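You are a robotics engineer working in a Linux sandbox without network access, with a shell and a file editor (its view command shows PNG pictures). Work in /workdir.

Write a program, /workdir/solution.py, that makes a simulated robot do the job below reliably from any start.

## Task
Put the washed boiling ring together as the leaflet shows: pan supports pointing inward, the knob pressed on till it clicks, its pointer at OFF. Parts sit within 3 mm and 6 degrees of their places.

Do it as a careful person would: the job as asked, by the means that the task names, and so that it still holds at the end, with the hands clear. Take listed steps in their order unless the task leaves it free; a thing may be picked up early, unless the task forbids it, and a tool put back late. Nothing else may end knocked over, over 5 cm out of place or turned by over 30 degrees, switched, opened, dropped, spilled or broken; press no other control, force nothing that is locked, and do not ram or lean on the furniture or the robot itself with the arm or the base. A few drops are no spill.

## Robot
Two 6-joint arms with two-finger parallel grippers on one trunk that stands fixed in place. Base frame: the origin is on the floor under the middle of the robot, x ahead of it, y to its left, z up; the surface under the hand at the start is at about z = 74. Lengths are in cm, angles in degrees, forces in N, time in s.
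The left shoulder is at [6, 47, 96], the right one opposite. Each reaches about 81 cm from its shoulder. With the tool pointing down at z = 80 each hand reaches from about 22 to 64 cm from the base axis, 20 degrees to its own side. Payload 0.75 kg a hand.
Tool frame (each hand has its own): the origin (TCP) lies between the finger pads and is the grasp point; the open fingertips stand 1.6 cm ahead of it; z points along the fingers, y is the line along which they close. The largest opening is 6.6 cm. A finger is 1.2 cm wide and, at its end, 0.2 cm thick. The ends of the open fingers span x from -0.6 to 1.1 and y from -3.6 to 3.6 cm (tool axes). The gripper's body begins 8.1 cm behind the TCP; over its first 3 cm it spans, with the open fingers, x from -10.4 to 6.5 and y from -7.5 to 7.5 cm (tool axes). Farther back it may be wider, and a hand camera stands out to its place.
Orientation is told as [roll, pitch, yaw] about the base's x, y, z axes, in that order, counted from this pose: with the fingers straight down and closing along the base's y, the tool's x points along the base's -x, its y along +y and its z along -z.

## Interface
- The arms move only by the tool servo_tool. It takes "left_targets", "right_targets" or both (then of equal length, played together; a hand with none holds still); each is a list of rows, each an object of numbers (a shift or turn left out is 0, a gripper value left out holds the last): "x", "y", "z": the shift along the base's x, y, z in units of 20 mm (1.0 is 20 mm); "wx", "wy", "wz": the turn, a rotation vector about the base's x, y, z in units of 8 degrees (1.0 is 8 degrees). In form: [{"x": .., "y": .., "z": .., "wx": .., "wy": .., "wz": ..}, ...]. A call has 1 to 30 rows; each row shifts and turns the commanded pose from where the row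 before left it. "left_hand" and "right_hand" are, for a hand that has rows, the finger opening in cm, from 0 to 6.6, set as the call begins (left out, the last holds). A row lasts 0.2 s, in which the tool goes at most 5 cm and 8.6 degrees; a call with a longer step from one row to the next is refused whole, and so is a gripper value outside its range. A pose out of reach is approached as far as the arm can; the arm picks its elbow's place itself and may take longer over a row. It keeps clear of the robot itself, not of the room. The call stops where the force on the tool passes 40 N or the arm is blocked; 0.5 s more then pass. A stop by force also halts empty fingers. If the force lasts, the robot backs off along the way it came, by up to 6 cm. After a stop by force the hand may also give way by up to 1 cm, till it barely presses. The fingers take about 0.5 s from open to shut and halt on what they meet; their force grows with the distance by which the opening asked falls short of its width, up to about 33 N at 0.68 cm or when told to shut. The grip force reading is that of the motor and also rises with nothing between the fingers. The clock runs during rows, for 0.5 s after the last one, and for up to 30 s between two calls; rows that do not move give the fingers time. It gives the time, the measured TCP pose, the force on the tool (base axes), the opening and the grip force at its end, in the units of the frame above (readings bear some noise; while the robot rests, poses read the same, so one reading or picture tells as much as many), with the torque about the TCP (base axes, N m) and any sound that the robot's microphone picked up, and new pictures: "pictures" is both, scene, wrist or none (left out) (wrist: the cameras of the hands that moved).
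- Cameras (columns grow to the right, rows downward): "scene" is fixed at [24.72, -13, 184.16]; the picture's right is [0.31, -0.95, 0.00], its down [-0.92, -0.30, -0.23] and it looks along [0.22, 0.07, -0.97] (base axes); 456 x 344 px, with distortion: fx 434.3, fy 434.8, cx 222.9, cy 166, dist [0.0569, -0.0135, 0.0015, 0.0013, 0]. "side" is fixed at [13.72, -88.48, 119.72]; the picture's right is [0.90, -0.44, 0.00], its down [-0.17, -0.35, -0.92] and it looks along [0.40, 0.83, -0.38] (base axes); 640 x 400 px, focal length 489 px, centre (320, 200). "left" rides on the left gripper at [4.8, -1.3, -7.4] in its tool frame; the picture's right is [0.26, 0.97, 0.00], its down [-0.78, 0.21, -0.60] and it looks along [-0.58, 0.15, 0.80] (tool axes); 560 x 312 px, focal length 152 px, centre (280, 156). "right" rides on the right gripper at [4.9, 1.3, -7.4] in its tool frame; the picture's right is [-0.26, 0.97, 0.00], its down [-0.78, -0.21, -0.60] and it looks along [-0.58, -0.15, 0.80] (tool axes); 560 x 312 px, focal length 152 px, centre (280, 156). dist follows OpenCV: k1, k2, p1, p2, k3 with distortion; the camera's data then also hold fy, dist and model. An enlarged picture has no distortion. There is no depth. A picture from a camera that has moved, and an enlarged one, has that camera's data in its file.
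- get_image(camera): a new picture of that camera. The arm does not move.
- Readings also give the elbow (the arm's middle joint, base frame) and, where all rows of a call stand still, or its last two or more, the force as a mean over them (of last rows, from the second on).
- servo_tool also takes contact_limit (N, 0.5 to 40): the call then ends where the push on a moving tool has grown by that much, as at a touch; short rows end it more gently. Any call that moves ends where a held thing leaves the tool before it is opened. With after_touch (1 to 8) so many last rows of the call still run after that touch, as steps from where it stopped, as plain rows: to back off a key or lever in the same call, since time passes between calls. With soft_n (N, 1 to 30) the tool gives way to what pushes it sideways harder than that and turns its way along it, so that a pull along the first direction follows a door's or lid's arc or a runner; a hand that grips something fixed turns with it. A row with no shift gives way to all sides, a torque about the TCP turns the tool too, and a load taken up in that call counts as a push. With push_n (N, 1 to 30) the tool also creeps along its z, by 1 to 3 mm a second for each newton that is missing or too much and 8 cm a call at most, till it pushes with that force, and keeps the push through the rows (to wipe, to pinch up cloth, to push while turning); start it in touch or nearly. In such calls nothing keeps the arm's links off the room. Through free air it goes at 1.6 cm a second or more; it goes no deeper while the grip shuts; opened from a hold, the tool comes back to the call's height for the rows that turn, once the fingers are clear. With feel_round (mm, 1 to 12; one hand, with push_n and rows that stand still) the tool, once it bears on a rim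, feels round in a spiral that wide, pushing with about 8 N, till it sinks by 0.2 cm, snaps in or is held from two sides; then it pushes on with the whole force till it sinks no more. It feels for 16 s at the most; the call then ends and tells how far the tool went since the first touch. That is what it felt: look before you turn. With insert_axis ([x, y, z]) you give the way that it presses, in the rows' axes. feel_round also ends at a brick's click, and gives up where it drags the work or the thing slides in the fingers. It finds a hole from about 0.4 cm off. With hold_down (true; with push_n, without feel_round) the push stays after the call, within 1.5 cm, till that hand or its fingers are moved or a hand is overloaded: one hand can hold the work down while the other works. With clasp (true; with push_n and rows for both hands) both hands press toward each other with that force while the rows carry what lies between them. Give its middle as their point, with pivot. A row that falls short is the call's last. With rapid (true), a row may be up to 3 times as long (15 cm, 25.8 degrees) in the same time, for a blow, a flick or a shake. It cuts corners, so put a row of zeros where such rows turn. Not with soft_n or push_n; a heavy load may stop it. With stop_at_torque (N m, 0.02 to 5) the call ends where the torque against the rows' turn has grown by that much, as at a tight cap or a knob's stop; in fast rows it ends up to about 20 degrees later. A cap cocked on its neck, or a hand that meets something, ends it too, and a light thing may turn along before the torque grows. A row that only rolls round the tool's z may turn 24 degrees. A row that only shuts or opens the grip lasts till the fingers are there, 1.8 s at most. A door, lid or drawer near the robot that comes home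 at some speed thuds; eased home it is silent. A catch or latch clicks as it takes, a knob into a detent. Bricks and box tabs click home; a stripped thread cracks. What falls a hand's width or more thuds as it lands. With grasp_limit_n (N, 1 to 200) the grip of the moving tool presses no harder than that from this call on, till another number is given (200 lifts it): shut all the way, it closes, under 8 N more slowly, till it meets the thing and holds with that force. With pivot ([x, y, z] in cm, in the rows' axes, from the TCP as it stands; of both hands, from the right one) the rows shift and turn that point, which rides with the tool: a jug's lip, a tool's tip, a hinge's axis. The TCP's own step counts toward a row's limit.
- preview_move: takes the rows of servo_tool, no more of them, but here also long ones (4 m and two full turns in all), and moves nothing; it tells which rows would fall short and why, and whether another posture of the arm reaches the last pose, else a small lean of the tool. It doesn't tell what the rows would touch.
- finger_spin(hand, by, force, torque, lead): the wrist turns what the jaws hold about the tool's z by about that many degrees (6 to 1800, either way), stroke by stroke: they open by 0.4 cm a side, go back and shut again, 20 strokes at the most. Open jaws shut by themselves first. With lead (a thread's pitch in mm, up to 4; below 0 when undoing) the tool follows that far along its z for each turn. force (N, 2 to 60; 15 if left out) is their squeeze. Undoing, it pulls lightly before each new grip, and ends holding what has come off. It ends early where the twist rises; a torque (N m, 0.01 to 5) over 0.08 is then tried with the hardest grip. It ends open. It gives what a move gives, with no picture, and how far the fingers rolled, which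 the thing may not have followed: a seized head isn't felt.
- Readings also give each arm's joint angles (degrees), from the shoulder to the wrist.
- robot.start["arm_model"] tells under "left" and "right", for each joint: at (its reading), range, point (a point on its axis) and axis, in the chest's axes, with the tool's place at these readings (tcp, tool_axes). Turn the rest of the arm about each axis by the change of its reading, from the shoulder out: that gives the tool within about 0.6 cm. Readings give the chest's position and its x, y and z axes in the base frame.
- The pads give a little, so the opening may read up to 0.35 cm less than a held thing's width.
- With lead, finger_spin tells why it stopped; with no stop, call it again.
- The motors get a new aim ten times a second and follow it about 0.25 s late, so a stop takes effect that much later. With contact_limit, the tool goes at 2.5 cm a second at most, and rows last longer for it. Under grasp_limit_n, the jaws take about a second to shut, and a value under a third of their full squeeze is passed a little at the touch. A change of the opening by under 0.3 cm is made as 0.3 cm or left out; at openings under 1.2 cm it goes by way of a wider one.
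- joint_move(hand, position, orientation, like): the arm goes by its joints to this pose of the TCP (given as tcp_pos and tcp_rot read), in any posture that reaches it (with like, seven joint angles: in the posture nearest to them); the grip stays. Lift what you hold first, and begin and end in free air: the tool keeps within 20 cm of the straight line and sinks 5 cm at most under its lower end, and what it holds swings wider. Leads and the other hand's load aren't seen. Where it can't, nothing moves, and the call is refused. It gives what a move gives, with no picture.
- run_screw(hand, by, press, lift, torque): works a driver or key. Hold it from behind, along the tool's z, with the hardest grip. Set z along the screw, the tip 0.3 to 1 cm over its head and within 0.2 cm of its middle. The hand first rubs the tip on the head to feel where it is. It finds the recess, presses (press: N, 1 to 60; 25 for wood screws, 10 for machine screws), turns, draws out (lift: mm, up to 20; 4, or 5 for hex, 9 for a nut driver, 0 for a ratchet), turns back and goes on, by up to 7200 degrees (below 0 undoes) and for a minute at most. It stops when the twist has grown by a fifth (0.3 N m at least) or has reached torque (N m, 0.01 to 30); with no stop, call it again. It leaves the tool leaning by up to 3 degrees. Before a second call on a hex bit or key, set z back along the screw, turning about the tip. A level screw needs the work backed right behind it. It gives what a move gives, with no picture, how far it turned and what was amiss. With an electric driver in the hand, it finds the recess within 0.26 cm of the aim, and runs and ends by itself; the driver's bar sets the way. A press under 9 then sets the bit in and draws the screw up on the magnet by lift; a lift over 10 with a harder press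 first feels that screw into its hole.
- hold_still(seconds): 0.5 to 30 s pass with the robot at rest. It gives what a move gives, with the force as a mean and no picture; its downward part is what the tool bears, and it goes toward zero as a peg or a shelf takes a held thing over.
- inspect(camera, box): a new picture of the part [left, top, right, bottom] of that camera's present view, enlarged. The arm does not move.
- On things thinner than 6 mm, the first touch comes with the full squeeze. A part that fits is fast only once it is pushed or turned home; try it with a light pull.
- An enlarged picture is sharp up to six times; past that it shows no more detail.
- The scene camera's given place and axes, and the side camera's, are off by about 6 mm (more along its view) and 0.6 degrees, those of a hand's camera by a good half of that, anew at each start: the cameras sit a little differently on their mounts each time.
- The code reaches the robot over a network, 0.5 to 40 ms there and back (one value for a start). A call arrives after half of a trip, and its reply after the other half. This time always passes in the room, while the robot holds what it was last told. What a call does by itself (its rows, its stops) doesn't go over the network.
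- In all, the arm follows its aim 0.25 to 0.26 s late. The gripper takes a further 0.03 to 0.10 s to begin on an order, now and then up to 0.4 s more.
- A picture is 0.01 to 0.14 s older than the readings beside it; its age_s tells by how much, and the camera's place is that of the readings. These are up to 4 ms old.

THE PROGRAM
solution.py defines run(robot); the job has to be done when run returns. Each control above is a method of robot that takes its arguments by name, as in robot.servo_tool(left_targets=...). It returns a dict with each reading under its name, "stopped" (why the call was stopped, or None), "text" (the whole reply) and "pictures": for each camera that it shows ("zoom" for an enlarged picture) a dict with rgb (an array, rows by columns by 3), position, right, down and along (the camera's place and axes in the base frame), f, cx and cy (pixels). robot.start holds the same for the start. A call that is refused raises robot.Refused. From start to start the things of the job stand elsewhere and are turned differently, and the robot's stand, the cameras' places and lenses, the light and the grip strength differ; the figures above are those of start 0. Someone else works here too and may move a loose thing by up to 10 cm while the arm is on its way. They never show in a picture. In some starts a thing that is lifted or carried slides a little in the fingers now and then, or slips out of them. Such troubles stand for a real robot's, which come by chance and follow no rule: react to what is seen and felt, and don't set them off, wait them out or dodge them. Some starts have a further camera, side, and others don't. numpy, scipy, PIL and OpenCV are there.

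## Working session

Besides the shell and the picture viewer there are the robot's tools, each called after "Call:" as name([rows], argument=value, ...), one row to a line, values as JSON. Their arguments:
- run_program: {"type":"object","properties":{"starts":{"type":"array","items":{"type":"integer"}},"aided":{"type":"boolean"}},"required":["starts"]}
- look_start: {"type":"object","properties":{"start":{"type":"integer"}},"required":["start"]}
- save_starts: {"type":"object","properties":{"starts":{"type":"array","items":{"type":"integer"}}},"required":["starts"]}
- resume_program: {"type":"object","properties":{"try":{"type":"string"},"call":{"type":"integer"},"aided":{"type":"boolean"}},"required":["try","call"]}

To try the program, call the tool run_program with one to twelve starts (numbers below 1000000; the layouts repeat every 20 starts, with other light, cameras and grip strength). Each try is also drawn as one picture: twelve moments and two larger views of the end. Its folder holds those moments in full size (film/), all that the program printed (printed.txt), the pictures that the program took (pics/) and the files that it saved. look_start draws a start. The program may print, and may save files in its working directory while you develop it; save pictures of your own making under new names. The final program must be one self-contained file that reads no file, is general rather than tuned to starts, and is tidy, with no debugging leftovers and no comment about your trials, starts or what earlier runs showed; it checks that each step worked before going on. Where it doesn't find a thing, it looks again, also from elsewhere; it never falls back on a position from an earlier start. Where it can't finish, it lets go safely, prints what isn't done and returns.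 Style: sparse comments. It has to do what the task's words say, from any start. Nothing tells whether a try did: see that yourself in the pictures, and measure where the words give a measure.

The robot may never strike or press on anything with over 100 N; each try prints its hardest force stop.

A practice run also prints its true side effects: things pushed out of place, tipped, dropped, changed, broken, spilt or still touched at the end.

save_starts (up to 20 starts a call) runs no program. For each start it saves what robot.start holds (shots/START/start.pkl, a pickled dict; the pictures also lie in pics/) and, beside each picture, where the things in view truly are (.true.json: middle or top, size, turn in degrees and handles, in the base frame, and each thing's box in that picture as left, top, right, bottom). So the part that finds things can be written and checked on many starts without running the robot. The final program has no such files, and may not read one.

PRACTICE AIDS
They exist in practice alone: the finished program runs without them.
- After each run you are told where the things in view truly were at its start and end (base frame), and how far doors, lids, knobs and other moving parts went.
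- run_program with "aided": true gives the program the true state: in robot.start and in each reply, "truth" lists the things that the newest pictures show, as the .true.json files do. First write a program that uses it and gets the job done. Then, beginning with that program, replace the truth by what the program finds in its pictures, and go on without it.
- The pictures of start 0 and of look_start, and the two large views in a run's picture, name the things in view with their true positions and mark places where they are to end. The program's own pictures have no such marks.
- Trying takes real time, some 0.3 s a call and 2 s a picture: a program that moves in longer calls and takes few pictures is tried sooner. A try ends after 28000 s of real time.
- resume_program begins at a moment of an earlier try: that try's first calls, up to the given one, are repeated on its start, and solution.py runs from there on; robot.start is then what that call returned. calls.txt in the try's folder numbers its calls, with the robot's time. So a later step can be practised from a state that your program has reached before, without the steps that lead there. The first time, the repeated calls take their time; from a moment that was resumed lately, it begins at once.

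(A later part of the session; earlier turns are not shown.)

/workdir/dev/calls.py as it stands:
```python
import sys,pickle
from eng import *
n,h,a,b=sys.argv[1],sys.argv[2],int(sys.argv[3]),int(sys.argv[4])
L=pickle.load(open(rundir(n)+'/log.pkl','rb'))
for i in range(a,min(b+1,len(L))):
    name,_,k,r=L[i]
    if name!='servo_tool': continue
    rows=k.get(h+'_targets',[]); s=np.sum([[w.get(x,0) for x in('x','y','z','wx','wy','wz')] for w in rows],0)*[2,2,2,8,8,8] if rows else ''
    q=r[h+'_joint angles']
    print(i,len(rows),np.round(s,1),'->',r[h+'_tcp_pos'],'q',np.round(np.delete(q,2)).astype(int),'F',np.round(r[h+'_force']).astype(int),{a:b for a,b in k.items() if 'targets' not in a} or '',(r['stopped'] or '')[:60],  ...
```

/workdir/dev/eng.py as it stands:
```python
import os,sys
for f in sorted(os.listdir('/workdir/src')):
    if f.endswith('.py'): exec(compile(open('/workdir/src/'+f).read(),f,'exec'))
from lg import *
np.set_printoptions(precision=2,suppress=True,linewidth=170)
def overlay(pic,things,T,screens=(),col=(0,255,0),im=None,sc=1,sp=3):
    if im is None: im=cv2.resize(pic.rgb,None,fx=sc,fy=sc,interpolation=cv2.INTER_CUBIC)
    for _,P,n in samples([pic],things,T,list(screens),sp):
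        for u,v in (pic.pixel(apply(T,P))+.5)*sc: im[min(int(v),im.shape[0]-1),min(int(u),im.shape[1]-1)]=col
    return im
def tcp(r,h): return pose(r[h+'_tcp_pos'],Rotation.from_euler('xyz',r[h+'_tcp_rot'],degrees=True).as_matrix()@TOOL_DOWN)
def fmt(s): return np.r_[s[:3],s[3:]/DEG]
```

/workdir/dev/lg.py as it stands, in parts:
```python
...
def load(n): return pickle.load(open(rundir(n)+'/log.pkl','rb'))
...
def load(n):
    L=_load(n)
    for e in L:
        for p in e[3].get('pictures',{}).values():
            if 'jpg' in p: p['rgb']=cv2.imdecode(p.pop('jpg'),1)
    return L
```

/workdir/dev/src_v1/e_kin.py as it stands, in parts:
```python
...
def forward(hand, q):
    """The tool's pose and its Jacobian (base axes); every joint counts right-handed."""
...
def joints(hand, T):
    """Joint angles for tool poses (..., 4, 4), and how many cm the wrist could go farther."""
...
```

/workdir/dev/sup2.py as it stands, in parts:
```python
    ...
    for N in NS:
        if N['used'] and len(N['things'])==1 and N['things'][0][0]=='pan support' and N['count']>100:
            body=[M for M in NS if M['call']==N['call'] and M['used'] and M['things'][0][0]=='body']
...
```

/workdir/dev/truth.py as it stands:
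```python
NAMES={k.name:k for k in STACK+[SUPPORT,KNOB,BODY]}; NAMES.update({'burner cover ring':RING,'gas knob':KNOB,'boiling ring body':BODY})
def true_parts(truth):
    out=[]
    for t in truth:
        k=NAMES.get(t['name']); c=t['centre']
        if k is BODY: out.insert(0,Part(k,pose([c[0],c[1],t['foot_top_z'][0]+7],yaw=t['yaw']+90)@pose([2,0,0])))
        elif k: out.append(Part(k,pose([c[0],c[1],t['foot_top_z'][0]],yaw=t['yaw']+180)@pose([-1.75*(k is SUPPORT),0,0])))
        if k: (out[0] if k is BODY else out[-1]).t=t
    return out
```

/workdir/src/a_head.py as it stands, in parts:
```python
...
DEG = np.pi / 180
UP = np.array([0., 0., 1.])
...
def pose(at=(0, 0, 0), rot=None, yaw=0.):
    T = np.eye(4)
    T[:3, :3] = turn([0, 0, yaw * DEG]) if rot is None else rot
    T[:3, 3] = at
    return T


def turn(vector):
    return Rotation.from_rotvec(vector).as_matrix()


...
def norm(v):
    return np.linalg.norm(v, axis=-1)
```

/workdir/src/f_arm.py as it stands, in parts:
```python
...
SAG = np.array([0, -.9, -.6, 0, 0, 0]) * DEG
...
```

```bash
cd /workdir; for r in runs/023_* runs/025_start{1,7,12}; do echo == $r; grep -v '   body' $r/dbg.txt | awk '/^TAKE/{f=($2=="pan")} f' | grep -E '^TAKE|dip|SAID|WIDE|CHECK|Looking|LAY' | cut -c1-130 | sed -E 's/m=[0-9.]+ n=[0-9]+ //; s/ at \[.*//; s/pan support //' | grep -v 'CHECK.*OK'; done
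```

```text
== runs/023_start0
TAKE right lean -7 w 0.8 cost 0.2
   dip #385 short -0.10 F [-0 -1 -1]
TAKE right lean 7 w 0.8 cost 0.9
   dip #435 short 0.37 F [-6 -7 -2]
   load #439 q=0.42/0.51 WIDE d[0.1 0.0 0.1 0.1 -0.5 0.2] gap 0.76 [-8.24 8.24 -0.06] tilt 0.5 yaw -44.8  TRUE c[-7.1
TAKE right lean -21 w 0.8 cost 1.1
   dip #484 short 0.13 F [-4 -3 -2]
TAKE right lean -35 w 0.8 cost 4.8 SKEW [-10 0 15]at [67.93 -41.16 73.87] tilt 0.6 yaw 96.2 #496 t=670
   dip #529 short 0.50 F [-2 -2 2]
== runs/023_start1
== runs/023_start2
TAKE right lean -14 w 0.8 cost 0.2
   dip #382 short 0.14 F [-7 -8 -3]
TAKE right lean 40 w 4.4 cost 1.9
   load #418 q=0.53/0.71 WIDE d[0.0 0.1 -0.3 -0.6 1.0 -0.5] gap 4.38 [-8.73 8.43 14.98] tilt 2.4 yaw -45.4  TRUE c[-7
   dip #431 short 0.17 F [-1 -4 4]
TAKE right lean -39 w 4.4 cost 2.0
   dip #481 short 0.44 F [1 1 0]
   CHECK BAD #493 q=0.68/0.69 d[-0.0 -0.3 -0.2 -1.6 -0.4 0.0] [8.58 -8.11 -0.19] tilt 1.6 yaw 135.0  TRUE
TAKE right lean -39 w 4.4 cost 3.7
   dip #538 short 0.50 F [-8 -4 -1]
   CHECK BAD #550 q=0.70/0.70 d[0.1 -0.3 -0.2 -1.5 -0.4 -0.6] [8.47 -8.09 -0.17] tilt 1.6 yaw 134.4  TRUE
TAKE right lean 0 w 0.8 cost 3.9 RELAY
 LAY [36.75 -2.45 80.97] tilt 0.0 yaw -84.6 #567
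   dip #577 short 0.18 F [-6 -9 6]
TAKE left lean 33 w 4.4 cost 1.9
   load #609 q=0.29/0.76 WIDE d[0.0 0.0 -1.0 0.2 -0.1 0.9] gap 4.38 [9.00 8.13 11.60] tilt 5.5 yaw -142.2  TRUE c[7.3
   dip #625 short 0.62 F [-9 6 -2]
   SAID #629 ['the left tool went since the first touch: [-0.04, -0.06, -0.16]'] F [-9 8 7]
   load #633 q=0.13/0.65 WIDE d[0.2 -0.2 0.1 -2.4 -2.3 -1.1] gap 4.38 [8.12 8.20 -0.07] tilt 3.4 yaw -135.5  TRUE c[7
TAKE right lean -39 w 4.4 cost 4.9
   dip #682 short 0.45 F [-2 -2 -0]
== runs/023_start3
TAKE right lean -14 w 0.8 cost 0.2
   dip #388 short 0.50 F [-5 -7 0]
TAKE right lean -39 w 4.4 cost 2.0
   dip #437 short 0.21 F [-1 0 0]
TAKE right lean 40 w 4.4 cost 2.0
   dip #489 short 0.03 F [-4 -10 0]
TAKE right lean 0 w 0.8 cost 3.9 RELAY
 LAY [35.78 -3.64 81.08] tilt 0.0 yaw -76.6 #518
   dip #528 short 0.31 F [-4 -6 2]
TAKE left lean -39 w 4.4 cost 1.9
   dip #574 short 0.41 F [-10 6 -1]
== runs/023_start4
TAKE right lean -7 w 0.8 cost 0.2
   dip #433 short -0.15 F [-5 -4 2]
TAKE right lean 33 w 4.4 cost 1.8
   dip #480 short 0.46 F [-4 -6 -2]
   load #484 q=0.17/0.59 WIDE d[-0.0 -0.1 0.0 -2.4 -1.3 -0.5] gap 4.36 [-8.26 8.42 0.48] tilt 2.3 yaw -45.2  TRUE c[-
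TAKE right lean -7 w 0.8 cost 3.6 RELAY
 LAY [56.88 -26.57 73.84] tilt 0.0 yaw 50.7 #514
   dip #522 short -0.08 F [-4 -2 2]
TAKE right lean -39 w 4.4 cost 1.9
   dip #568 short 0.16 F [-6 -5 0]
TAKE right lean 0 w 0.8 cost 3.9 RELAY
 LAY [33.45 -1.31 80.79] tilt 0.0 yaw -78.8 #596
   dip #606 short 0.37 F [-0 -1 -0]
TAKE left lean 33 w 4.4 cost 1.9
   dip #650 short 0.53 F [-5 3 2]
== runs/023_start5
TAKE right lean -7 w 0.8 cost 0.2
   dip #375 short -0.19 F [-7 -7 -1]
TAKE right lean -39 w 4.4 cost 1.8
   dip #426 short 0.24 F [-10 -6 -1]
TAKE right lean 0 w 0.8 cost 2.3 RELAY
 LAY [35.78 -3.64 80.87] tilt 0.0 yaw -76.6 #455
   dip #465 short -0.04 F [-1 -3 2]
TAKE left lean -21 w 0.8 cost 0.2
   dip #502 short 0.03 F [-0 1 0]
TAKE right lean 0 w 0.8 cost 4.0 RELAY
 LAY [35.78 -3.64 80.83] tilt 0.0 yaw -76.6 #531
   dip #541 short -0.05 F [-3 -6 1]
TAKE left lean -39 w 4.4 cost 2.1
   dip #589 short 0.02 F [-6 4 -0]
== runs/025_start1
TAKE right lean -21 w 0.8 cost 0.3
   dip #365 short 0.04 F [-6 -9 -3]
TAKE right lean -21 w 0.8 cost 2.2 RELAY
 LAY [35.16 7.06 81.07] tilt 0.0 yaw 52.2 #395
   dip #408 short 0.03 F [-7 -13 -2]
TAKE left lean -7 w 0.8 cost 0.2
   dip #445 short 0.09 F [-0 -0 2]
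TAKE right lean -39 w 4.4 cost 2.5
   dip #490 short 0.78 F [-11 -10 9]
TAKE right lean -7 w 0.8 cost 3.1 RELAY
 LAY [35.19 -12.34 74.03] tilt 0.0 yaw 99.9 #522
Looking again: the right arm stopped: stopped in row 6 (right hand): the held thing left the tool; the commanded pose is now the m
TAKE right lean -7 w 0.8 cost 3.1 RELAY
 LAY [35.19 -12.34 74.02] tilt 0.0 yaw 99.9 #551
   dip #562 short 0.18 F [-4 -4 12]
TAKE left lean -28 w 0.8 cost 1.4
   dip #602 short -0.05 F [-10 8 1]
== runs/025_start7
TAKE right lean -21 w 0.8 cost 0.3
   dip #362 short 0.06 F [2 3 0]
TAKE left lean -28 w 0.8 cost 1.1
   dip #416 short -0.03 F [-13 9 -1]
TAKE right lean -7 w 0.8 cost 2.1 RELAY
 LAY [30.32 -6.75 73.84] tilt 0.0 yaw -84.0 #446
   dip #456 short 0.02 F [-2 -4 1]
TAKE left lean -14 w 0.8 cost 0.2
   dip #498 short 0.02 F [0 -1 0]
TAKE right lean -45 w 4.4 cost 2.2
   dip #549 short 0.12 F [-5 -4 0]
== runs/025_start12
TAKE right lean -42 w 0.8 cost 1.8
   dip #420 short -0.01 F [-4 -10 -1]
TAKE left lean -28 w 0.8 cost 2.4
   dip #476 short 0.74 F [-11 6 9]
   SAID #480 ['the left tool went since the first touch: [-0.09, 0.11, -0.59]'] F [-5 3 7]
   load #484 q=0.16/0.66 WIDE d[-1.7 -0.0 0.4 -0.5 16.9 -0.2] gap 0.75 [9.56 -9.51 0.54] tilt 15.8 yaw 134.9  TRUE c[
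   dip #504 short 0.70 F [-12 8 9]
TAKE left lean -35 w 0.8 cost 1.4
   dip #558 short 0.07 F [-3 1 -1]
TAKE right lean -49 w 0.8 cost 11.8 RELAY SKEW [-10 0 -45]at [69.98 -8.50 73.87] tilt 0.6 yaw 95.8 #572 t=817
 LAY [34.26 -1.20 73.88] tilt 0.0 yaw -20.3 #592
Looking again: the right arm stopped: stopped in row 6 (right hand): the force on the tool passed its limit at 40 N (the readings 
 LAY [70.13 -8.62 73.87] tilt 9.6 yaw 50.3 #593
Looking again: the right arm stopped: stopped in row 5 (right hand): the force on the tool passed its limit at 40 N (the readings 
 LAY [70.13 -8.62 73.87] tilt 9.6 yaw 50.3 #594
Looking again: the right arm stopped: stopped in row 8 (right hand): the force on the tool passed its limit at 40 N (the readings 
 LAY [70.13 -8.62 73.87] tilt 9.6 yaw 50.3 #595
Looking again: the right arm stopped: stopped in row 7 (right hand): the force on the tool passed its limit at 40 N (the readings 
 LAY [70.13 -8.62 73.87] tilt 9.6 yaw 50.3 #596
Looking again: the right arm stopped: stopped in row 8 (right hand): the force on the tool passed its limit at 40 N (the readings 
 LAY [70.13 -8.62 73.87] tilt 9.6 yaw 50.3 #597
Looking again: the right arm stopped: stopped in row 9 (right hand): the force on the tool passed its limit at 40 N (the readings 
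 LAY [70.13 -8.62 73.87] tilt 9.6 yaw 50.3 #598
Looking again: the right arm stopped: stopped in row 8 (right hand): the force on the tool passed its limit at 40 N (the readings 
 LAY [70.13 -8.62 73.87] tilt 9.6 yaw 50.3 #599
Looking again: the right arm stopped: stopped in row 8 (right hand): the force on the tool passed its limit at 40 N (the readings 
 LAY [70.13 -8.62 73.87] tilt 9.6 yaw 50.3 #600
Looking again: the right arm stopped: stopped in row 6 (right hand): the force on the tool passed its limit at 40 N (the readings 
 LAY [70.13 -8.62 73.87] tilt 9.6 yaw 50.3 #601
Looking again: the right arm stopped: stopped in row 5 (right hand): the force on the tool passed its limit at 40 N (the readings 
 LAY [70.13 -8.62 73.87] tilt 9.6 yaw 50.3 #602
   dip #613 short 0.52 F [-4 -3 7]
```

```bash
cd /workdir; grep -v '   body' runs/025_start12/dbg.txt | awk '/#44[0-9] t=|#43[0-9] t=/{f=1} f' | head -20 | cut -c1-200; cd dev; python calls.py 025_start16 right 428 448 | cut -c1-220
```

```text
TAKE pan support left lean -28 w 0.8 cost 2.4 at [30.10 -13.70 73.88] tilt 0.6 yaw 89.1 #434 t=618
   part #439 m=0.89 n=162 q=0.72/0.72 d[-0.1 0.3 0.1 -0.1 0.5 -0.5] [-18.03 -35.29 -6.92] tilt 0.1 yaw 89.0  TRUE c[-18.00 -33.50 -2.90] err[0.00 -0.05 0.13] tilt 0 yaw 89
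   part #443 m=0.78 n=321 q=0.57/0.57 d[-0.0 -0.0 -0.0 0.0 0.5 -0.0] [-18.02 -35.31 -6.94] tilt 0.4 yaw 89.0  TRUE c[-18.00 -33.50 -2.90] err[0.02 -0.04 0.10] tilt 0 yaw 89
   load #452 m=0.76 n=312 q=0.52/0.52 d[-0.0 0.0 -0.0 0.2 0.1 -0.1] gap 0.75 [-18.31 -34.95 -5.16] tilt 1.1 yaw 88.6  TRUE c[-18.20 -33.30 -1.00] err[-0.01 0.04 0.01] tilt 1 yaw 89
 SEAT [8.32 -8.32 0.00] tilt 0.0 yaw 135.0 #452
   load #457 m=0.84 n=268 q=0.63/0.64 d[-0.0 -0.0 -0.0 0.0 -0.0 0.1] gap 0.75 [8.08 -8.18 5.52] tilt 0.2 yaw 135.0  TRUE c[6.80 -6.90 9.70] err[0.03 -0.04 -0.03] tilt 0 yaw 135
   load #461 m=0.84 n=266 q=0.63/0.64 d[-0.0 -0.0 -0.0 -0.0 0.0 0.1] gap 0.75 [8.45 -8.39 2.27] tilt 0.6 yaw 135.1  TRUE c[7.10 -7.10 6.50] err[0.08 -0.02 -0.10] tilt 0 yaw 135
   load #466 m=0.86 n=273 q=0.62/0.62 d[-0.0 -0.0 -0.0 0.0 -0.0 0.1] gap 0.75 [8.48 -8.34 1.37] tilt 1.0 yaw 135.3  TRUE c[7.20 -7.10 5.60] err[-0.02 -0.05 -0.09] tilt 1 yaw 135
   settle False #473 [0.32 -0.12 0.29]
   dip #476 short 0.74 F [-11 6 9]
   load #479 m=0.82 n=267 q=0.62/0.62 d[-0.0 -0.0 -0.0 -0.1 0.2 0.1] gap 0.75 [8.74 -8.64 0.84] tilt 0.8 yaw 135.7  TRUE c[7.40 -7.30 5.10] err[0.04 -0.09 -0.13] tilt 0 yaw 136
   SAID #480 ['the left tool went since the first touch: [-0.09, 0.11, -0.59]'] F [-5 3 7]
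   load #484 m=0.85 n=248 q=0.16/0.66 WIDE d[-1.7 -0.0 0.4 -0.5 16.9 -0.2] gap 0.75 [9.56 -9.51 0.54] tilt 15.8 yaw 134.9  TRUE c[7.50 -7.50 4.20] err[0.05 -0.04 -0.15] tilt 14 yaw 135
   load #488 m=0.89 n=200 q=0.68/0.69 d[-0.0 -0.0 -0.0 0.0 -0.3 0.1] gap 0.75 [7.82 -8.20 1.15] tilt 2.3 yaw 134.7  TRUE c[6.70 -7.00 5.60] err[0.04 -0.02 -0.24] tilt 3 yaw 135
   load #494 m=0.90 n=225 q=0.68/0.67 d[0.0 0.0 -0.0 0.0 -0.0 0.1] gap 0.75 [8.15 -8.62 1.13] tilt 0.3 yaw 133.8  TRUE c[7.10 -7.20 5.50] err[-0.15 -0.17 -0.22] tilt 1 yaw 135
   settle False #501 [0.23 -0.04 0.39]
   dip #504 short 0.70 F [-12 8 9]
   load #507 m=0.88 n=234 q=0.65/0.65 d[-0.0 0.0 -0.0 0.1 0.1 0.0] gap 0.75 [8.81 -8.27 0.78] tilt 0.3 yaw 136.1  TRUE c[7.50 -7.00 5.10] err[0.04 -0.04 -0.17] tilt 1 yaw 136
   load #511 m=0.78 n=199 q=0.60/0.64 d[-0.0 0.0 -0.0 0.1 0.6 0.1] gap 0.75 [8.19 -8.21 -0.24] tilt 0.4 yaw 136.5  TRUE c[7.00 -7.00 4.20] err[-0.06 -0.01 -0.28] tilt 0 yaw 137
   CHECK pan support OK #519 m=0.86 n=230 q=0.58/0.58 d[0.0 -0.0 -0.0 -0.3 0.7 1.4] [8.30 -8.30 -0.04] tilt 0.7 yaw 136.4  TRUE c[7.00 -7.00 4.10] err[-0.01 -0.07 -0.01] tilt 0 yaw 137
428 6 [-1.  -1.   1.1  9.  -9.4 -0.3] -> [45.38, 1.25, 88.82] q [ 53  34  91 -67   7  76] F [ 6  6 -5]   ["right hand out of reach, approached as far as the arm can: row 5 (row 5: the arm can't take that pose from this p
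432 9 [-3.9  2.1 -3.6  3.3  6.  12.2] -> [45.75, 1.14, 89.0] q [ 48  34  92 -75  -8  80] F [10 -2 13]   
433 8 [  2.3  -3.6  -2.7 -11.   -6.7 -18.7] -> [45.74, 1.11, 88.84] q [ 50  34  92 -62  -3  68] F [10  0 12]   ["right hand out of reach, approached as far as the arm can: row 3 (row 3: the arm can't take that pose from 
434 17 [ -8.9  -5.1  -9.6 -25.2  25.9   2.6] -> [45.73, 1.1, 88.83] q [ 50  34  92 -60  -3  66] F [12  4 11]   ["right hand out of reach, approached as far as the arm can: row 2 (row 2: the arm can't take that pose from 
435 20 [-15.    8.7   2.3  25.6  29.6  26.8] -> [46.06, 0.38, 89.02] q [ 46  33  93 -74 -11  81] F [3 0 3]  stopped in row 7 (right hand): the arm was blocked; the comm 
436 12 [  8.3   3.5  16.2  20.6 -33.1  -6.7] -> [53.89, 4.58, 104.37] q [ 47  38  76  -3 -26   3] F [-7 -9 -1]   
437 30 [ -3.  -21.5  13.1  25.2 -40.5   2.6] -> [51.95, -16.59, 117.11] q [ 18  22  95 -51 -77  16] F [10  3 -5]   
438 6 [ -1.5  -8.    1.2  -7.7  -9.9 -15.6] -> [50.44, -24.61, 118.72] q [  8   9 108 -54 -75   2] F [10  2 -5]   
439 29 [-17.4   3.5 -27.6  -8.2  62.4  23.9] -> [32.32, -21.62, 92.74] q [ 14  20 144 -69 -82  22] F [2 0 0]   
443 11 [  2.4  -2.5  -7.5 -14.7  11.3   7.5] -> [34.26, -24.08, 85.24] q [  8  28 134 -89 -72  37] F [-5  0  1]   
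444 6 [  0.8  -3.1  -2.4 -13.1   0.1   5.4] -> [34.63, -27.24, 82.19] q [   5   28  129 -105  -64   46] F [-2  0 -8]   
445 5 [ -1.4  -2.4  -1.4 -10.2   0.3   1.9] -> [34.23, -29.17, 82.02] q [   5   23  130 -114  -58   52] F [5 2 7]   
446 5 [-0.9 -0.2 -0.9 -0.4  2.1  0. ] -> [34.17, -29.19, 82.0] q [   5   23  130 -114  -58   52] F [ 6  3 21]   
447 2 [-0.4 -0.1 -0.4 -0.2  0.9  0. ] -> [34.14, -29.26, 81.99] q [   4   23  131 -113  -58   52] F [ 7  4 28]   
448 2 [-0.3 -0.1 -0.3 -0.1  0.7  0. ] -> [34.11, -29.26, 81.99] q [   4   23  131 -113  -58   52] F [ 9  4 29]   
```

```bash
cd /workdir/dev; cat calls.py; cat > c2.py <<'E'
import sys
from eng import *
n,h,a,b=sys.argv[1],sys.argv[2],int(sys.argv[3]),int(sys.argv[4]); L=load(n)
last=None
for i in range(a,b+1):
    name,_,k,r=L[i]
    if name!='servo_tool' or h+'_targets' not in k: continue
    rows=k[h+'_targets']; s=np.sum([[x.get(c,0) for c in('x','y','z','wx','wy','wz')] for x in rows],0)*[2,2,2,8,8,8]
    q,m=joints(h,tcp(r,h))
    print(i,len(rows),s.round(2),'->',np.array(r[h+'_tcp_pos']),'q',(q/DEG).round(2),'margin %.2f'%m,np.round(r[h+'_force']),'REACH' if 'out of reach' in r['text'] else '')
E
python c2.py 025_start12 left 456 504
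```

```text
import sys,pickle
from eng import *
n,h,a,b=sys.argv[1],sys.argv[2],int(sys.argv[3]),int(sys.argv[4])
L=pickle.load(open(rundir(n)+'/log.pkl','rb'))
for i in range(a,min(b+1,len(L))):
    name,_,k,r=L[i]
    if name!='servo_tool': continue
    rows=k.get(h+'_targets',[]); s=np.sum([[w.get(x,0) for x in('x','y','z','wx','wy','wz')] for w in rows],0)*[2,2,2,8,8,8] if rows else ''
    q=r[h+'_joint angles']
    print(i,len(rows),np.round(s,1),'->',r[h+'_tcp_pos'],'q',np.round(np.delete(q,2)).astype(int),'F',np.round(r[h+'_force']).astype(int),{a:b for a,b in k.items() if 'targets' not in a} or '',(r['stopped'] or '')[:60], [l for l in r['text'].split('\n') if 'reach' in l or 'short' in l] or '')
458 6 [ 0.36 -0.17 -5.1   0.85  1.49  0.12] -> [56.61 13.7  91.08] q [-30.83  35.48  71.   -10.75  45.39  17.91] margin 8.05 [ 2. -1.  0.] 
462 3 [ 0.13 -0.45 -0.51  0.24 -0.28 -0.44] -> [56.51 13.58 90.09] q [-30.96  36.46  71.   -10.87  45.16  18.25] margin 8.05 [-8.  5. -2.] 
463 3 [ 0.26  0.32  0.   -0.04 -0.13  0.4 ] -> [56.63 13.7  90.06] q [-30.94  36.44  71.12 -10.35  44.82  17.83] margin 8.09 [-9.  4. -2.] 
467 3 [-0.09 -0.   -0.04 -0.01  0.29 -0.  ] -> [56.66 13.68 90.06] q [-30.96  36.5   71.   -10.25  44.86  17.82] margin 8.05 [-5.  2. -1.] 
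468 3 [-0.05 -0.02 -0.02 -0.13  0.26  0.17] -> [56.63 13.53 90.07] q [-30.92  36.58  70.92 -11.05  44.83  18.26] margin 8.03 [-5.  3. -2.] 
469 3 [ 0.04  0.21 -0.05  0.1   0.26  0.17] -> [56.59 13.6  90.03] q [-30.95  36.59  70.89 -10.7   45.08  17.71] margin 8.02 [-6.  3. -3.] 
470 3 [ 0.04  0.09 -0.01  0.07 -0.03 -0.09] -> [56.57 13.72 89.97] q [-30.85  36.63  70.84 -10.7   45.41  17.87] margin 8.01 [-8.  4. -3.] 
471 3 [ 0.09 -0.05 -0.17 -0.07 -0.14  0.  ] -> [56.6  13.76 89.8 ] q [-30.8   36.8   70.84 -10.72  45.35  17.94] margin 8.01 [-9.  5. -3.] 
472 3 [ 0.03 -0.03 -0.14 -0.03  0.01  0.  ] -> [56.61 13.77 89.73] q [-30.77  36.86  70.86 -10.81  45.28  18.14] margin 8.02 [-8.  4. -1.] 
473 3 [ 0.02 -0.04  0.03 -0.15 -0.06  0.05] -> [56.83 13.65 89.84] q [-30.8   36.91  70.79 -10.76  44.56  18.01] margin 8.00 [-2.  0. -1.] 
474 5 [-0.08  0.05 -1.18  0.56  0.96 -0.  ] -> [56.81 13.57 89.54] q [-30.76  37.21  70.85 -11.34  44.31  18.42] margin 8.01 [-4.  2.  5.] 
475 2 [-0.04  0.02 -0.45  0.21  0.36  0.  ] -> [56.88 13.54 89.54] q [-30.76  37.35  70.6  -11.27  44.39  17.91] margin 7.95 [-8.  5.  7.] 
476 2 [-0.04  0.02 -0.45  0.21  0.36 -0.  ] -> [56.97 13.49 89.49] q [-30.74  37.61  70.24 -11.32  44.52  18.05] margin 7.85 [-11.   6.   9.] 
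480 5 [0. 0. 0. 0. 0. 0.] -> [56.87 13.59 88.93] q [-30.62  38.08  70.31 -11.68  44.71  19.07] margin 7.87 [-5.  3.  7.] 
481 1 [ 0.   0.   1.2  0.  -0.  -0. ] -> [56.7  13.67 88.91] q [-30.61  38.1   70.08 -11.58  45.64  19.11] margin 7.81 [-0.  1.  2.] 
485 6 [-0.25 -0.58  1.03 11.21 12.91 -1.82] -> [56.45 13.32 89.81] q [-31.91  52.81  37.07  -5.59  81.12  12.93] margin 1.53 [-17.  10.  -4.] 
489 4 [ 0.18  0.04  1.31 -1.35 -3.04  0.55] -> [56.55 13.36 89.45] q [-32.03  50.42  42.52  -5.05  76.06  12.58] margin 2.24 [ 20. -12.  -4.] 
490 4 [ 0.29 -0.2  -0.72  0.47  0.57 -0.48] -> [56.82 13.22 90.39] q [-32.06  50.89  39.86  -4.85  77.8   12.63] margin 1.88 [-15.   9.  -4.] 
491 3 [-0.19  0.08 -0.77  0.31  0.71  0.04] -> [56.72 13.17 89.8 ] q [-32.08  51.33  40.12  -5.09  77.58  12.81] margin 1.91 [-13.   8.  -4.] 
495 3 [ 0.34  0.47  0.01 -0.15  0.03  0.93] -> [56.92 13.38 89.62] q [-31.81  51.4   40.34  -5.09  77.18  12.71] margin 1.94 [ 5. -4. -0.] 
496 4 [ 0.14 -0.01  2.16 -1.07 -1.47  0.33] -> [56.88 13.46 89.76] q [-31.77  51.47  39.9   -5.06  77.84  12.4 ] margin 1.89 [ 1. -1. -8.] 
497 3 [ 0.11 -0.05  0.04 -0.25 -0.24  0.24] -> [57.1  13.45 90.  ] q [-31.66  51.24  39.97  -5.1   77.28  12.34] margin 1.90 [12. -8. -3.] 
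498 3 [-0.29 -0.19  0.84 -0.23 -0.28 -0.18] -> [57.09 13.47 90.83] q [-31.64  50.29  40.27  -5.13  77.31  11.95] margin 1.93 [ 8. -4. -5.] 
499 4 [-0.13 -0.   -2.61  1.52  2.   -0.09] -> [57.01 13.27 90.48] q [-31.88  50.97  39.59  -5.    77.68  11.67] margin 1.85 [ 3. -2.  0.] 
500 3 [ 0.07  0.46 -0.73  0.44  0.5   0.03] -> [56.91 13.58 89.66] q [-31.69  51.4   40.2   -4.97  77.66  11.99] margin 1.93 [ 3. -2.  0.] 
501 3 [ 0.12 -0.45  0.59 -0.58 -0.82 -0.06] -> [57.09 13.44 89.9 ] q [-31.72  51.59  39.45  -4.96  77.71  11.93] margin 1.83 [ 2. -2. -1.] 
502 5 [-0.08  0.05 -1.4   0.68  1.11  0.  ] -> [57.14 13.42 89.43] q [-31.73  52.09  39.36  -4.9   77.49  11.84] margin 1.82 [-8.  4.  3.] 
503 2 [-0.03  0.02 -0.45  0.22  0.36  0.  ] -> [57.18 13.39 89.42] q [-31.73  52.29  39.    -4.9   77.65  11.82] margin 1.77 [-13.   9.   6.] 
504 2 [-0.03  0.02 -0.45  0.22  0.36 -0.  ] -> [57.22 13.37 89.41] q [-31.73  52.47  38.67  -4.9   77.79  11.81] margin 1.73 [-12.   8.   9.] 
```

```bash
cd /workdir/dev; cat > c3.py <<'E'
import sys
from eng import *
n,h,a,b=sys.argv[1],sys.argv[2],int(sys.argv[3]),int(sys.argv[4]); L=load(n)
T=forward(h,joints(h,tcp(L[0][3],h))[0]+SAG)[0]
for i in range(1,b+1):
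    name,_,k,r=L[i]
    if name!='servo_tool' or h+'_targets' not in k: continue
    for x in k[h+'_targets']:
        T[:3,3]+=2*np.array([x[c] for c in 'xyz']); T[:3,:3]=turn(8*DEG*np.array([x['w'+c] for c in 'xyz']))@T[:3,:3]
    q,m=joints(h,tcp(r,h))
    if r['stopped']: T=forward(h,q+SAG)[0]
    if 'push_n' in k: T=forward(h,forward and joints(h,pose(-1.2*UP)@forward(h,q+SAG)[0])[0])[0]
    if i>=a: c=joints(h,T)[0]; print(i,len(k[h+'_targets']),'cmd',(c/DEG).round(2),'q',(q/DEG).round(2),'lag',((c-q)/DEG).round(2))
E
python c3.py 025_start12 left 456 476; echo;  python c3.py 025_start16 right 383 397
```

```text
458 6 cmd [-30.9   33.61  72.19 -11.35  44.02  18.37] q [-30.83  35.48  71.   -10.75  45.39  17.91] lag [-0.07 -1.86  1.19 -0.59 -1.37  0.45]
462 3 cmd [-31.29  34.59  71.5  -11.03  43.62  18.41] q [-30.96  36.46  71.   -10.87  45.16  18.25] lag [-0.33 -1.87  0.5  -0.16 -1.54  0.16]
463 3 cmd [-30.92  34.61  71.5  -11.01  43.46  18.41] q [-30.94  36.44  71.12 -10.35  44.82  17.83] lag [ 0.03 -1.82  0.38 -0.66 -1.36  0.58]
467 3 cmd [-30.92  34.61  71.5  -11.16  43.71  18.41] q [-30.96  36.5   71.   -10.25  44.86  17.82] lag [ 0.05 -1.89  0.5  -0.9  -1.14  0.59]
468 3 cmd [-30.92  34.61  71.5  -11.31  43.85  18.24] q [-30.92  36.58  70.92 -11.05  44.83  18.26] lag [ 0.   -1.97  0.58 -0.27 -0.98 -0.02]
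469 3 cmd [-30.7   34.61  71.5  -11.35  44.13  18.24] q [-30.95  36.59  70.89 -10.7   45.08  17.71] lag [ 0.25 -1.97  0.61 -0.65 -0.95  0.53]
470 3 cmd [-30.6   34.61  71.5  -11.39  44.17  18.46] q [-30.85  36.63  70.84 -10.7   45.41  17.87] lag [ 0.25 -2.01  0.66 -0.69 -1.24  0.59]
471 3 cmd [-30.6   34.84  71.5  -11.45  43.79  18.57] q [-30.8   36.8   70.84 -10.72  45.35  17.94] lag [ 0.2  -1.96  0.66 -0.73 -1.56  0.62]
472 3 cmd [-30.6   35.    71.5  -11.52  43.63  18.62] q [-30.77  36.86  70.86 -10.81  45.28  18.14] lag [ 0.16 -1.86  0.64 -0.71 -1.66  0.48]
473 3 cmd [-30.6   35.    71.5  -11.63  43.5   18.62] q [-30.8   36.91  70.79 -10.76  44.56  18.01] lag [ 0.2  -1.91  0.71 -0.87 -1.06  0.62]
474 5 cmd [-30.6   36.11  71.5  -11.63  43.5   18.62] q [-30.76  37.21  70.85 -11.34  44.31  18.42] lag [ 0.15 -1.1   0.65 -0.29 -0.81  0.2 ]
475 2 cmd [-30.6   36.53  71.5  -11.63  43.5   18.62] q [-30.76  37.35  70.6  -11.27  44.39  17.91] lag [ 0.16 -0.82  0.9  -0.36 -0.89  0.71]
476 2 cmd [-30.6   36.95  71.5  -11.63  43.5   18.62] q [-30.74  37.61  70.24 -11.32  44.52  18.05] lag [ 0.14 -0.66  1.26 -0.3  -1.02  0.58]

383 4 cmd [51.24 41.72 55.04 -0.48 51.47  8.47] q [51.38 44.42 55.13 -0.27 52.27  8.45] lag [-0.14 -2.7  -0.09 -0.21 -0.79  0.03]
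387 3 cmd [51.71 41.6  56.78 -0.52 49.09  8.15] q [51.58 44.35 57.27 -0.36 49.52  8.2 ] lag [ 0.13 -2.75 -0.48 -0.16 -0.43 -0.04]
388 3 cmd [51.71 41.47 55.88 -0.52 49.39  8.42] q [51.62 44.27 56.92 -0.48 49.75  8.38] lag [ 0.09 -2.79 -1.03 -0.04 -0.36  0.04]
392 3 cmd [51.71 41.42 55.88 -0.52 49.57  8.42] q [51.64 44.18 56.78 -0.6  49.79  8.55] lag [ 0.07 -2.76 -0.89  0.07 -0.22 -0.12]
393 3 cmd [51.71 41.36 55.88 -0.5  49.75  8.42] q [51.64 44.16 56.74 -0.6  49.85  8.55] lag [ 0.07 -2.8  -0.85  0.09 -0.1  -0.12]
394 3 cmd [51.71 41.36 56.64 -0.47 49.54  8.42] q [51.63 44.1  57.38 -0.62 49.46  8.65] lag [ 0.08 -2.74 -0.74  0.15  0.08 -0.23]
395 5 cmd [51.71 44.03 56.64 -0.47 49.54  8.42] q [51.65 44.49 57.61 -0.57 49.56  8.43] lag [ 0.06 -0.46 -0.96  0.1  -0.02 -0.01]
396 2 cmd [51.71 44.44 56.64 -0.47 49.54  8.42] q [51.65 44.54 57.59 -0.59 49.43  8.44] lag [ 0.06 -0.11 -0.94  0.12  0.11 -0.01]
397 2 cmd [51.71 44.84 56.64 -0.47 49.54  8.42] q [51.59 44.85 57.24 -0.51 49.35  8.42] lag [ 0.11 -0.01 -0.6   0.04  0.18  0.  ]
```

```bash
cd /workdir/dev; cat > c4.py <<'E'
import sys,glob
from eng import *
for n in sys.argv[1:]:
    L=load(n); D={}
    for i in range(2,len(L)):
        if L[i][0]=='hold_still' and L[i-1][0]=='servo_tool':
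            h='left' if 'left_targets' in L[i-1][2] else 'right'
            a,b=(joints(h,tcp(L[j][3],h))[0]/DEG for j in (i-1,i)); g=L[i][3][h+'_finger_gap']
            d=b-a; p=np.array(L[i][3][h+'_tcp_pos'])-L[i-1][3][h+'_tcp_pos']
            D.setdefault(h,[]).append([*d,norm(p)])
            if norm(p)>.1: print(n,i,h,'gap',g,len(L[i-1][2][h+'_targets']),d.round(2),p.round(2))
    for h in D: print(n,h,len(D[h]),'rms',np.sqrt((np.array(D[h])**2).mean(0)).round(3))
E
python c4.py 025_start12 025_start16 025_start7 | cut -c1-150
```

```text
025_start12 34 right gap 6.61 4 [ 0.02  0.25 -0.17 -0.    0.02  0.02] [ 0.    0.03 -0.17]
025_start12 551 left gap 0.75 3 [ 0.01 -0.02 -0.11 -0.03 -0.06  0.18] [ 0.06 -0.04  0.07]
025_start12 left 72 rms [0.03 0.04 0.06 0.09 0.06 0.13 0.04]
025_start12 right 21 rms [0.01 0.08 0.11 0.08 0.09 0.07 0.05]
025_start16 70 left gap 0.08 4 [ 0.01 -0.02  0.27  0.07 -0.18 -0.03] [-0.03  0.07 -0.12]
025_start16 107 left gap 2.5 10 [-0.01 -0.14 -0.1   0.02  0.04 -0.01] [ 0.08 -0.02  0.18]
025_start16 193 right gap 3.3 6 [-0.    0.18 -0.13  0.    0.04  0.  ] [ 0.    0.   -0.13]
025_start16 239 left gap 1.66 10 [-0.01 -0.01 -0.17  0.    0.07 -0.01] [ 0.02 -0.06  0.1 ]
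025_start16 389 right gap 0.76 3 [ 0.01 -0.03 -0.11 -0.09  0.04  0.15] [0.03 0.02 0.1 ]
025_start16 left 51 rms [0.01 0.04 0.08 0.04 0.07 0.04 0.05]
025_start16 right 32 rms [0.02 0.06 0.09 0.18 0.08 0.24 0.04]
025_start7 97 left gap 4.43 5 [-0.15  0.03  0.1   0.26 -0.05 -0.28] [-0.06 -0.05 -0.08]
025_start7 444 right gap 0.76 10 [-0.02 -0.17 -0.02  0.02 -0.01 -0.01] [0.05 0.02 0.12]
025_start7 left 59 rms [0.03 0.06 0.11 0.06 0.1  0.07 0.05]
025_start7 right 43 rms [0.02 0.06 0.09 0.06 0.07 0.06 0.04]
```

```bash
cd /workdir/dev; cat pl.py; cat lag.py; cat lg.py; ls ../shots | tr '\n' ' '; ls /tmp/*.txt /workdir/dev/*.txt /workdir/*.txt 2>/dev/null
```

```text
from eng import *
import json,time,sys
exec(open('truth.py').read())
def lean(g): return round(np.arccos(-g.tips[2,2])/DEG*(1 if g.tips[2,0]>0 else -1))
def hull(parts): return ConvexHull(np.vstack([apply(p.pose,p.kind.points)[:,:2] for p in parts])).equations
def finish(kind,parts,B,socks,area,line):
    for it in range(4):
        seats=socks if kind is SUPPORT else [B@pose(STEM,yaw=90)] if kind is KNOB else [B@pose(kind.seat*UP)]
        pl=[Planner(p,seats,parts,B,area) for p in parts if p.kind is kind and p.seat is None]
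        m=min((p.move(False) for p in pl),key=lambda m:m.cost)
        if m.cost>DETOUR+.5: m=min((p.move(True) for p in pl),key=lambda m:m.cost)
        p=m.planner.part
        if not np.isfinite(m.cost): line.append(f'{kind.name[-5:]}:FAIL {p.pose[:2,3].round()} {yaw_of(p.pose):.0f}'); p.seat=1; return
        line.append(f"{kind.name.split()[0][:3]+kind.name.split()[-1][:1]}:{m.hand[0]}{lean(m.grip)}{'e' if m.grip.width==4.4 else ''}({m.cost:.1f})"+(str(np.round(change(ALONE,m.turn)[3::2]/DEG).astype(int)) if kind is SUPPORT and norm(m.turn-ALONE).max()>0 else '')+('' if m.final else '>')); p.pose=m.end
        if m.final:
            p.seat=1; socks[:]=[S for S in socks if norm(S[:3,3]-m.end[:3,3])>1]; return
    line.append('LOOP')
def start(s):
    parts=true_parts(json.load(open(f'/workdir/shots/{s}/pics/000_scene.true.json'))['things']); parts[0].seat=np.eye(4); return parts,parts[0].pose
if __name__=='__main__':
  for s in map(int,sys.argv[1:]):
    parts,B=start(s); area=hull(parts)
    line=[]; t0=time.time(); socks=[B@S for S in SOCKETS]
    for kind in STACK+[SUPPORT]*4+[KNOB]: finish(kind,parts,B,socks,area,line)
    print(s,B[:2,3].round(),round(B[2,3],1),round(yaw_of(B)),' '.join(line),round(time.time()-t0),flush=True)
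from eng import *
def qread(r,h): return np.array(r[h+'_joint angles'])[[0,1,3,4,5,6]]*np.array([-SIDE[h],1,1,-SIDE[h],1,-SIDE[h]])*DEG
def replay(n,h):
    L=load(n); C=tcp(L[0][3],h); out=[]; qc=joints(h,C)[0]
    for name,tag,k,r in L[1:]:
        if name=='servo_tool' and h+'_targets' in k:
            for w in k[h+'_targets']:
                C=pose(C[:3,3]+2*np.array([w.get(a,0) for a in 'xyz']),turn(np.array([w.get('w'+a,0) for a in 'xyz'])*8*DEG)@C[:3,:3])
            q,m=joints(h,C)
            if m<0.5 or r['stopped']: break
            qm=joints(h,tcp(r,h))[0]; J=forward(h,qm)[1]; F=np.r_[np.array(r[h+'_force'])/100,r[h+'_wrist_torque']]
            out.append((np.r_[q-qc]/DEG,(q-qm)/DEG,J.T@F,qm/DEG,(qm-qread(r,h))/DEG)); qc=q
    return out
if __name__=='__main__':
  for o in replay('007_start5','right')[:24]: print(np.round(o[0]).astype(int),o[1],o[2])
  O=sum([replay(n,h) for n in ('007_start5','007_start0','007_start12',4,5,6) for h in ('left','right')],[])
  lag=np.array([o[1] for o in O]); tau=np.array([o[2] for o in O]); print(len(O),np.std([o[4] for o in O],0))
  for j in range(6): c=np.polyfit(tau[:,j],lag[:,j],1); print(j,c,np.std(lag[:,j]-np.polyval(c,tau[:,j])),lag[:,j].std())
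import pickle,cv2,numpy as np,glob
def rundir(n): return glob.glob(f'/workdir/runs/{n}')[0] if isinstance(n,str) else glob.glob(f'/workdir/runs/{int(n):03d}_*')[0]
def load(n): return pickle.load(open(rundir(n)+'/log.pkl','rb'))
def pics(L): 
    return [(i,e[1],c,p,e[3]) for i,e in enumerate(L) for c,p in e[3].get('pictures',{}).items()]
def mosaic(ims,cols,name='a',size=None,scale=1):
    if size is None: size=(int(ims[0].shape[1]*scale),int(ims[0].shape[0]*scale))
    ims=[cv2.resize(i if i.ndim==3 else np.dstack([i]*3),size,interpolation=cv2.INTER_AREA if size[0]<i.shape[1] else cv2.INTER_CUBIC) for i in ims]
    while len(ims)%cols: ims.append(np.zeros_like(ims[0]))
    cv2.imwrite(f'/workdir/v/{name}.png',np.vstack([np.hstack(ims[i:i+cols]) for i in range(0,len(ims),cols)])[...,::-1])
def proj(c,P):
    d=np.asarray(P,float)-c['position']; z=d@c['along']
    return np.stack([c['cx']+c['f']*(d@c['right'])/z,c['cy']+c['f']*(d@c['down'])/z],-1)
def rect(cs,o,ex,ey,xr,yr,s,grid=1):
    xs=np.arange(xr[0],xr[1],1/s); ys=np.arange(yr[1],yr[0],-1/s)
    X,Y=np.meshgrid(xs,ys); P=np.array(o)+X[...,None]*np.array(ex)+Y[...,None]*np.array(ey)
    out=np.zeros(X.shape+(3,),np.uint8)
    for c in cs:
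        uv=(proj(c,P)-0.5).astype(np.float32); h,w=c['rgb'].shape[:2]
        m=(uv[...,0]>0)&(uv[...,0]<w-1)&(uv[...,1]>0)&(uv[...,1]<h-1)
        out[m]=cv2.remap(c['rgb'],uv[...,0],uv[...,1],cv2.INTER_CUBIC)[m]
    for x in np.arange(np.ceil(xr[0]),xr[1],grid):
        for y in np.arange(np.ceil(yr[0]),yr[1],grid):
            cv2.circle(out,(int(round((x-xr[0])*s)),int(round((yr[1]-y)*s))),1,(0,255,255) if x%5 or y%5 else (255,0,0),-1)
    return out
_load=load
def load(n):
    L=_load(n)
    for e in L:
        for p in e[3].get('pictures',{}).values():
            if 'jpg' in p: p['rgb']=cv2.imdecode(p.pop('jpg'),1)
    return L
0 1 10 11 12 13 14 15 16 17 18 19 2 3 4 5 6 7 8 9 /tmp/a.txt
/tmp/b.txt
/tmp/p1.txt
/tmp/p2.txt
```

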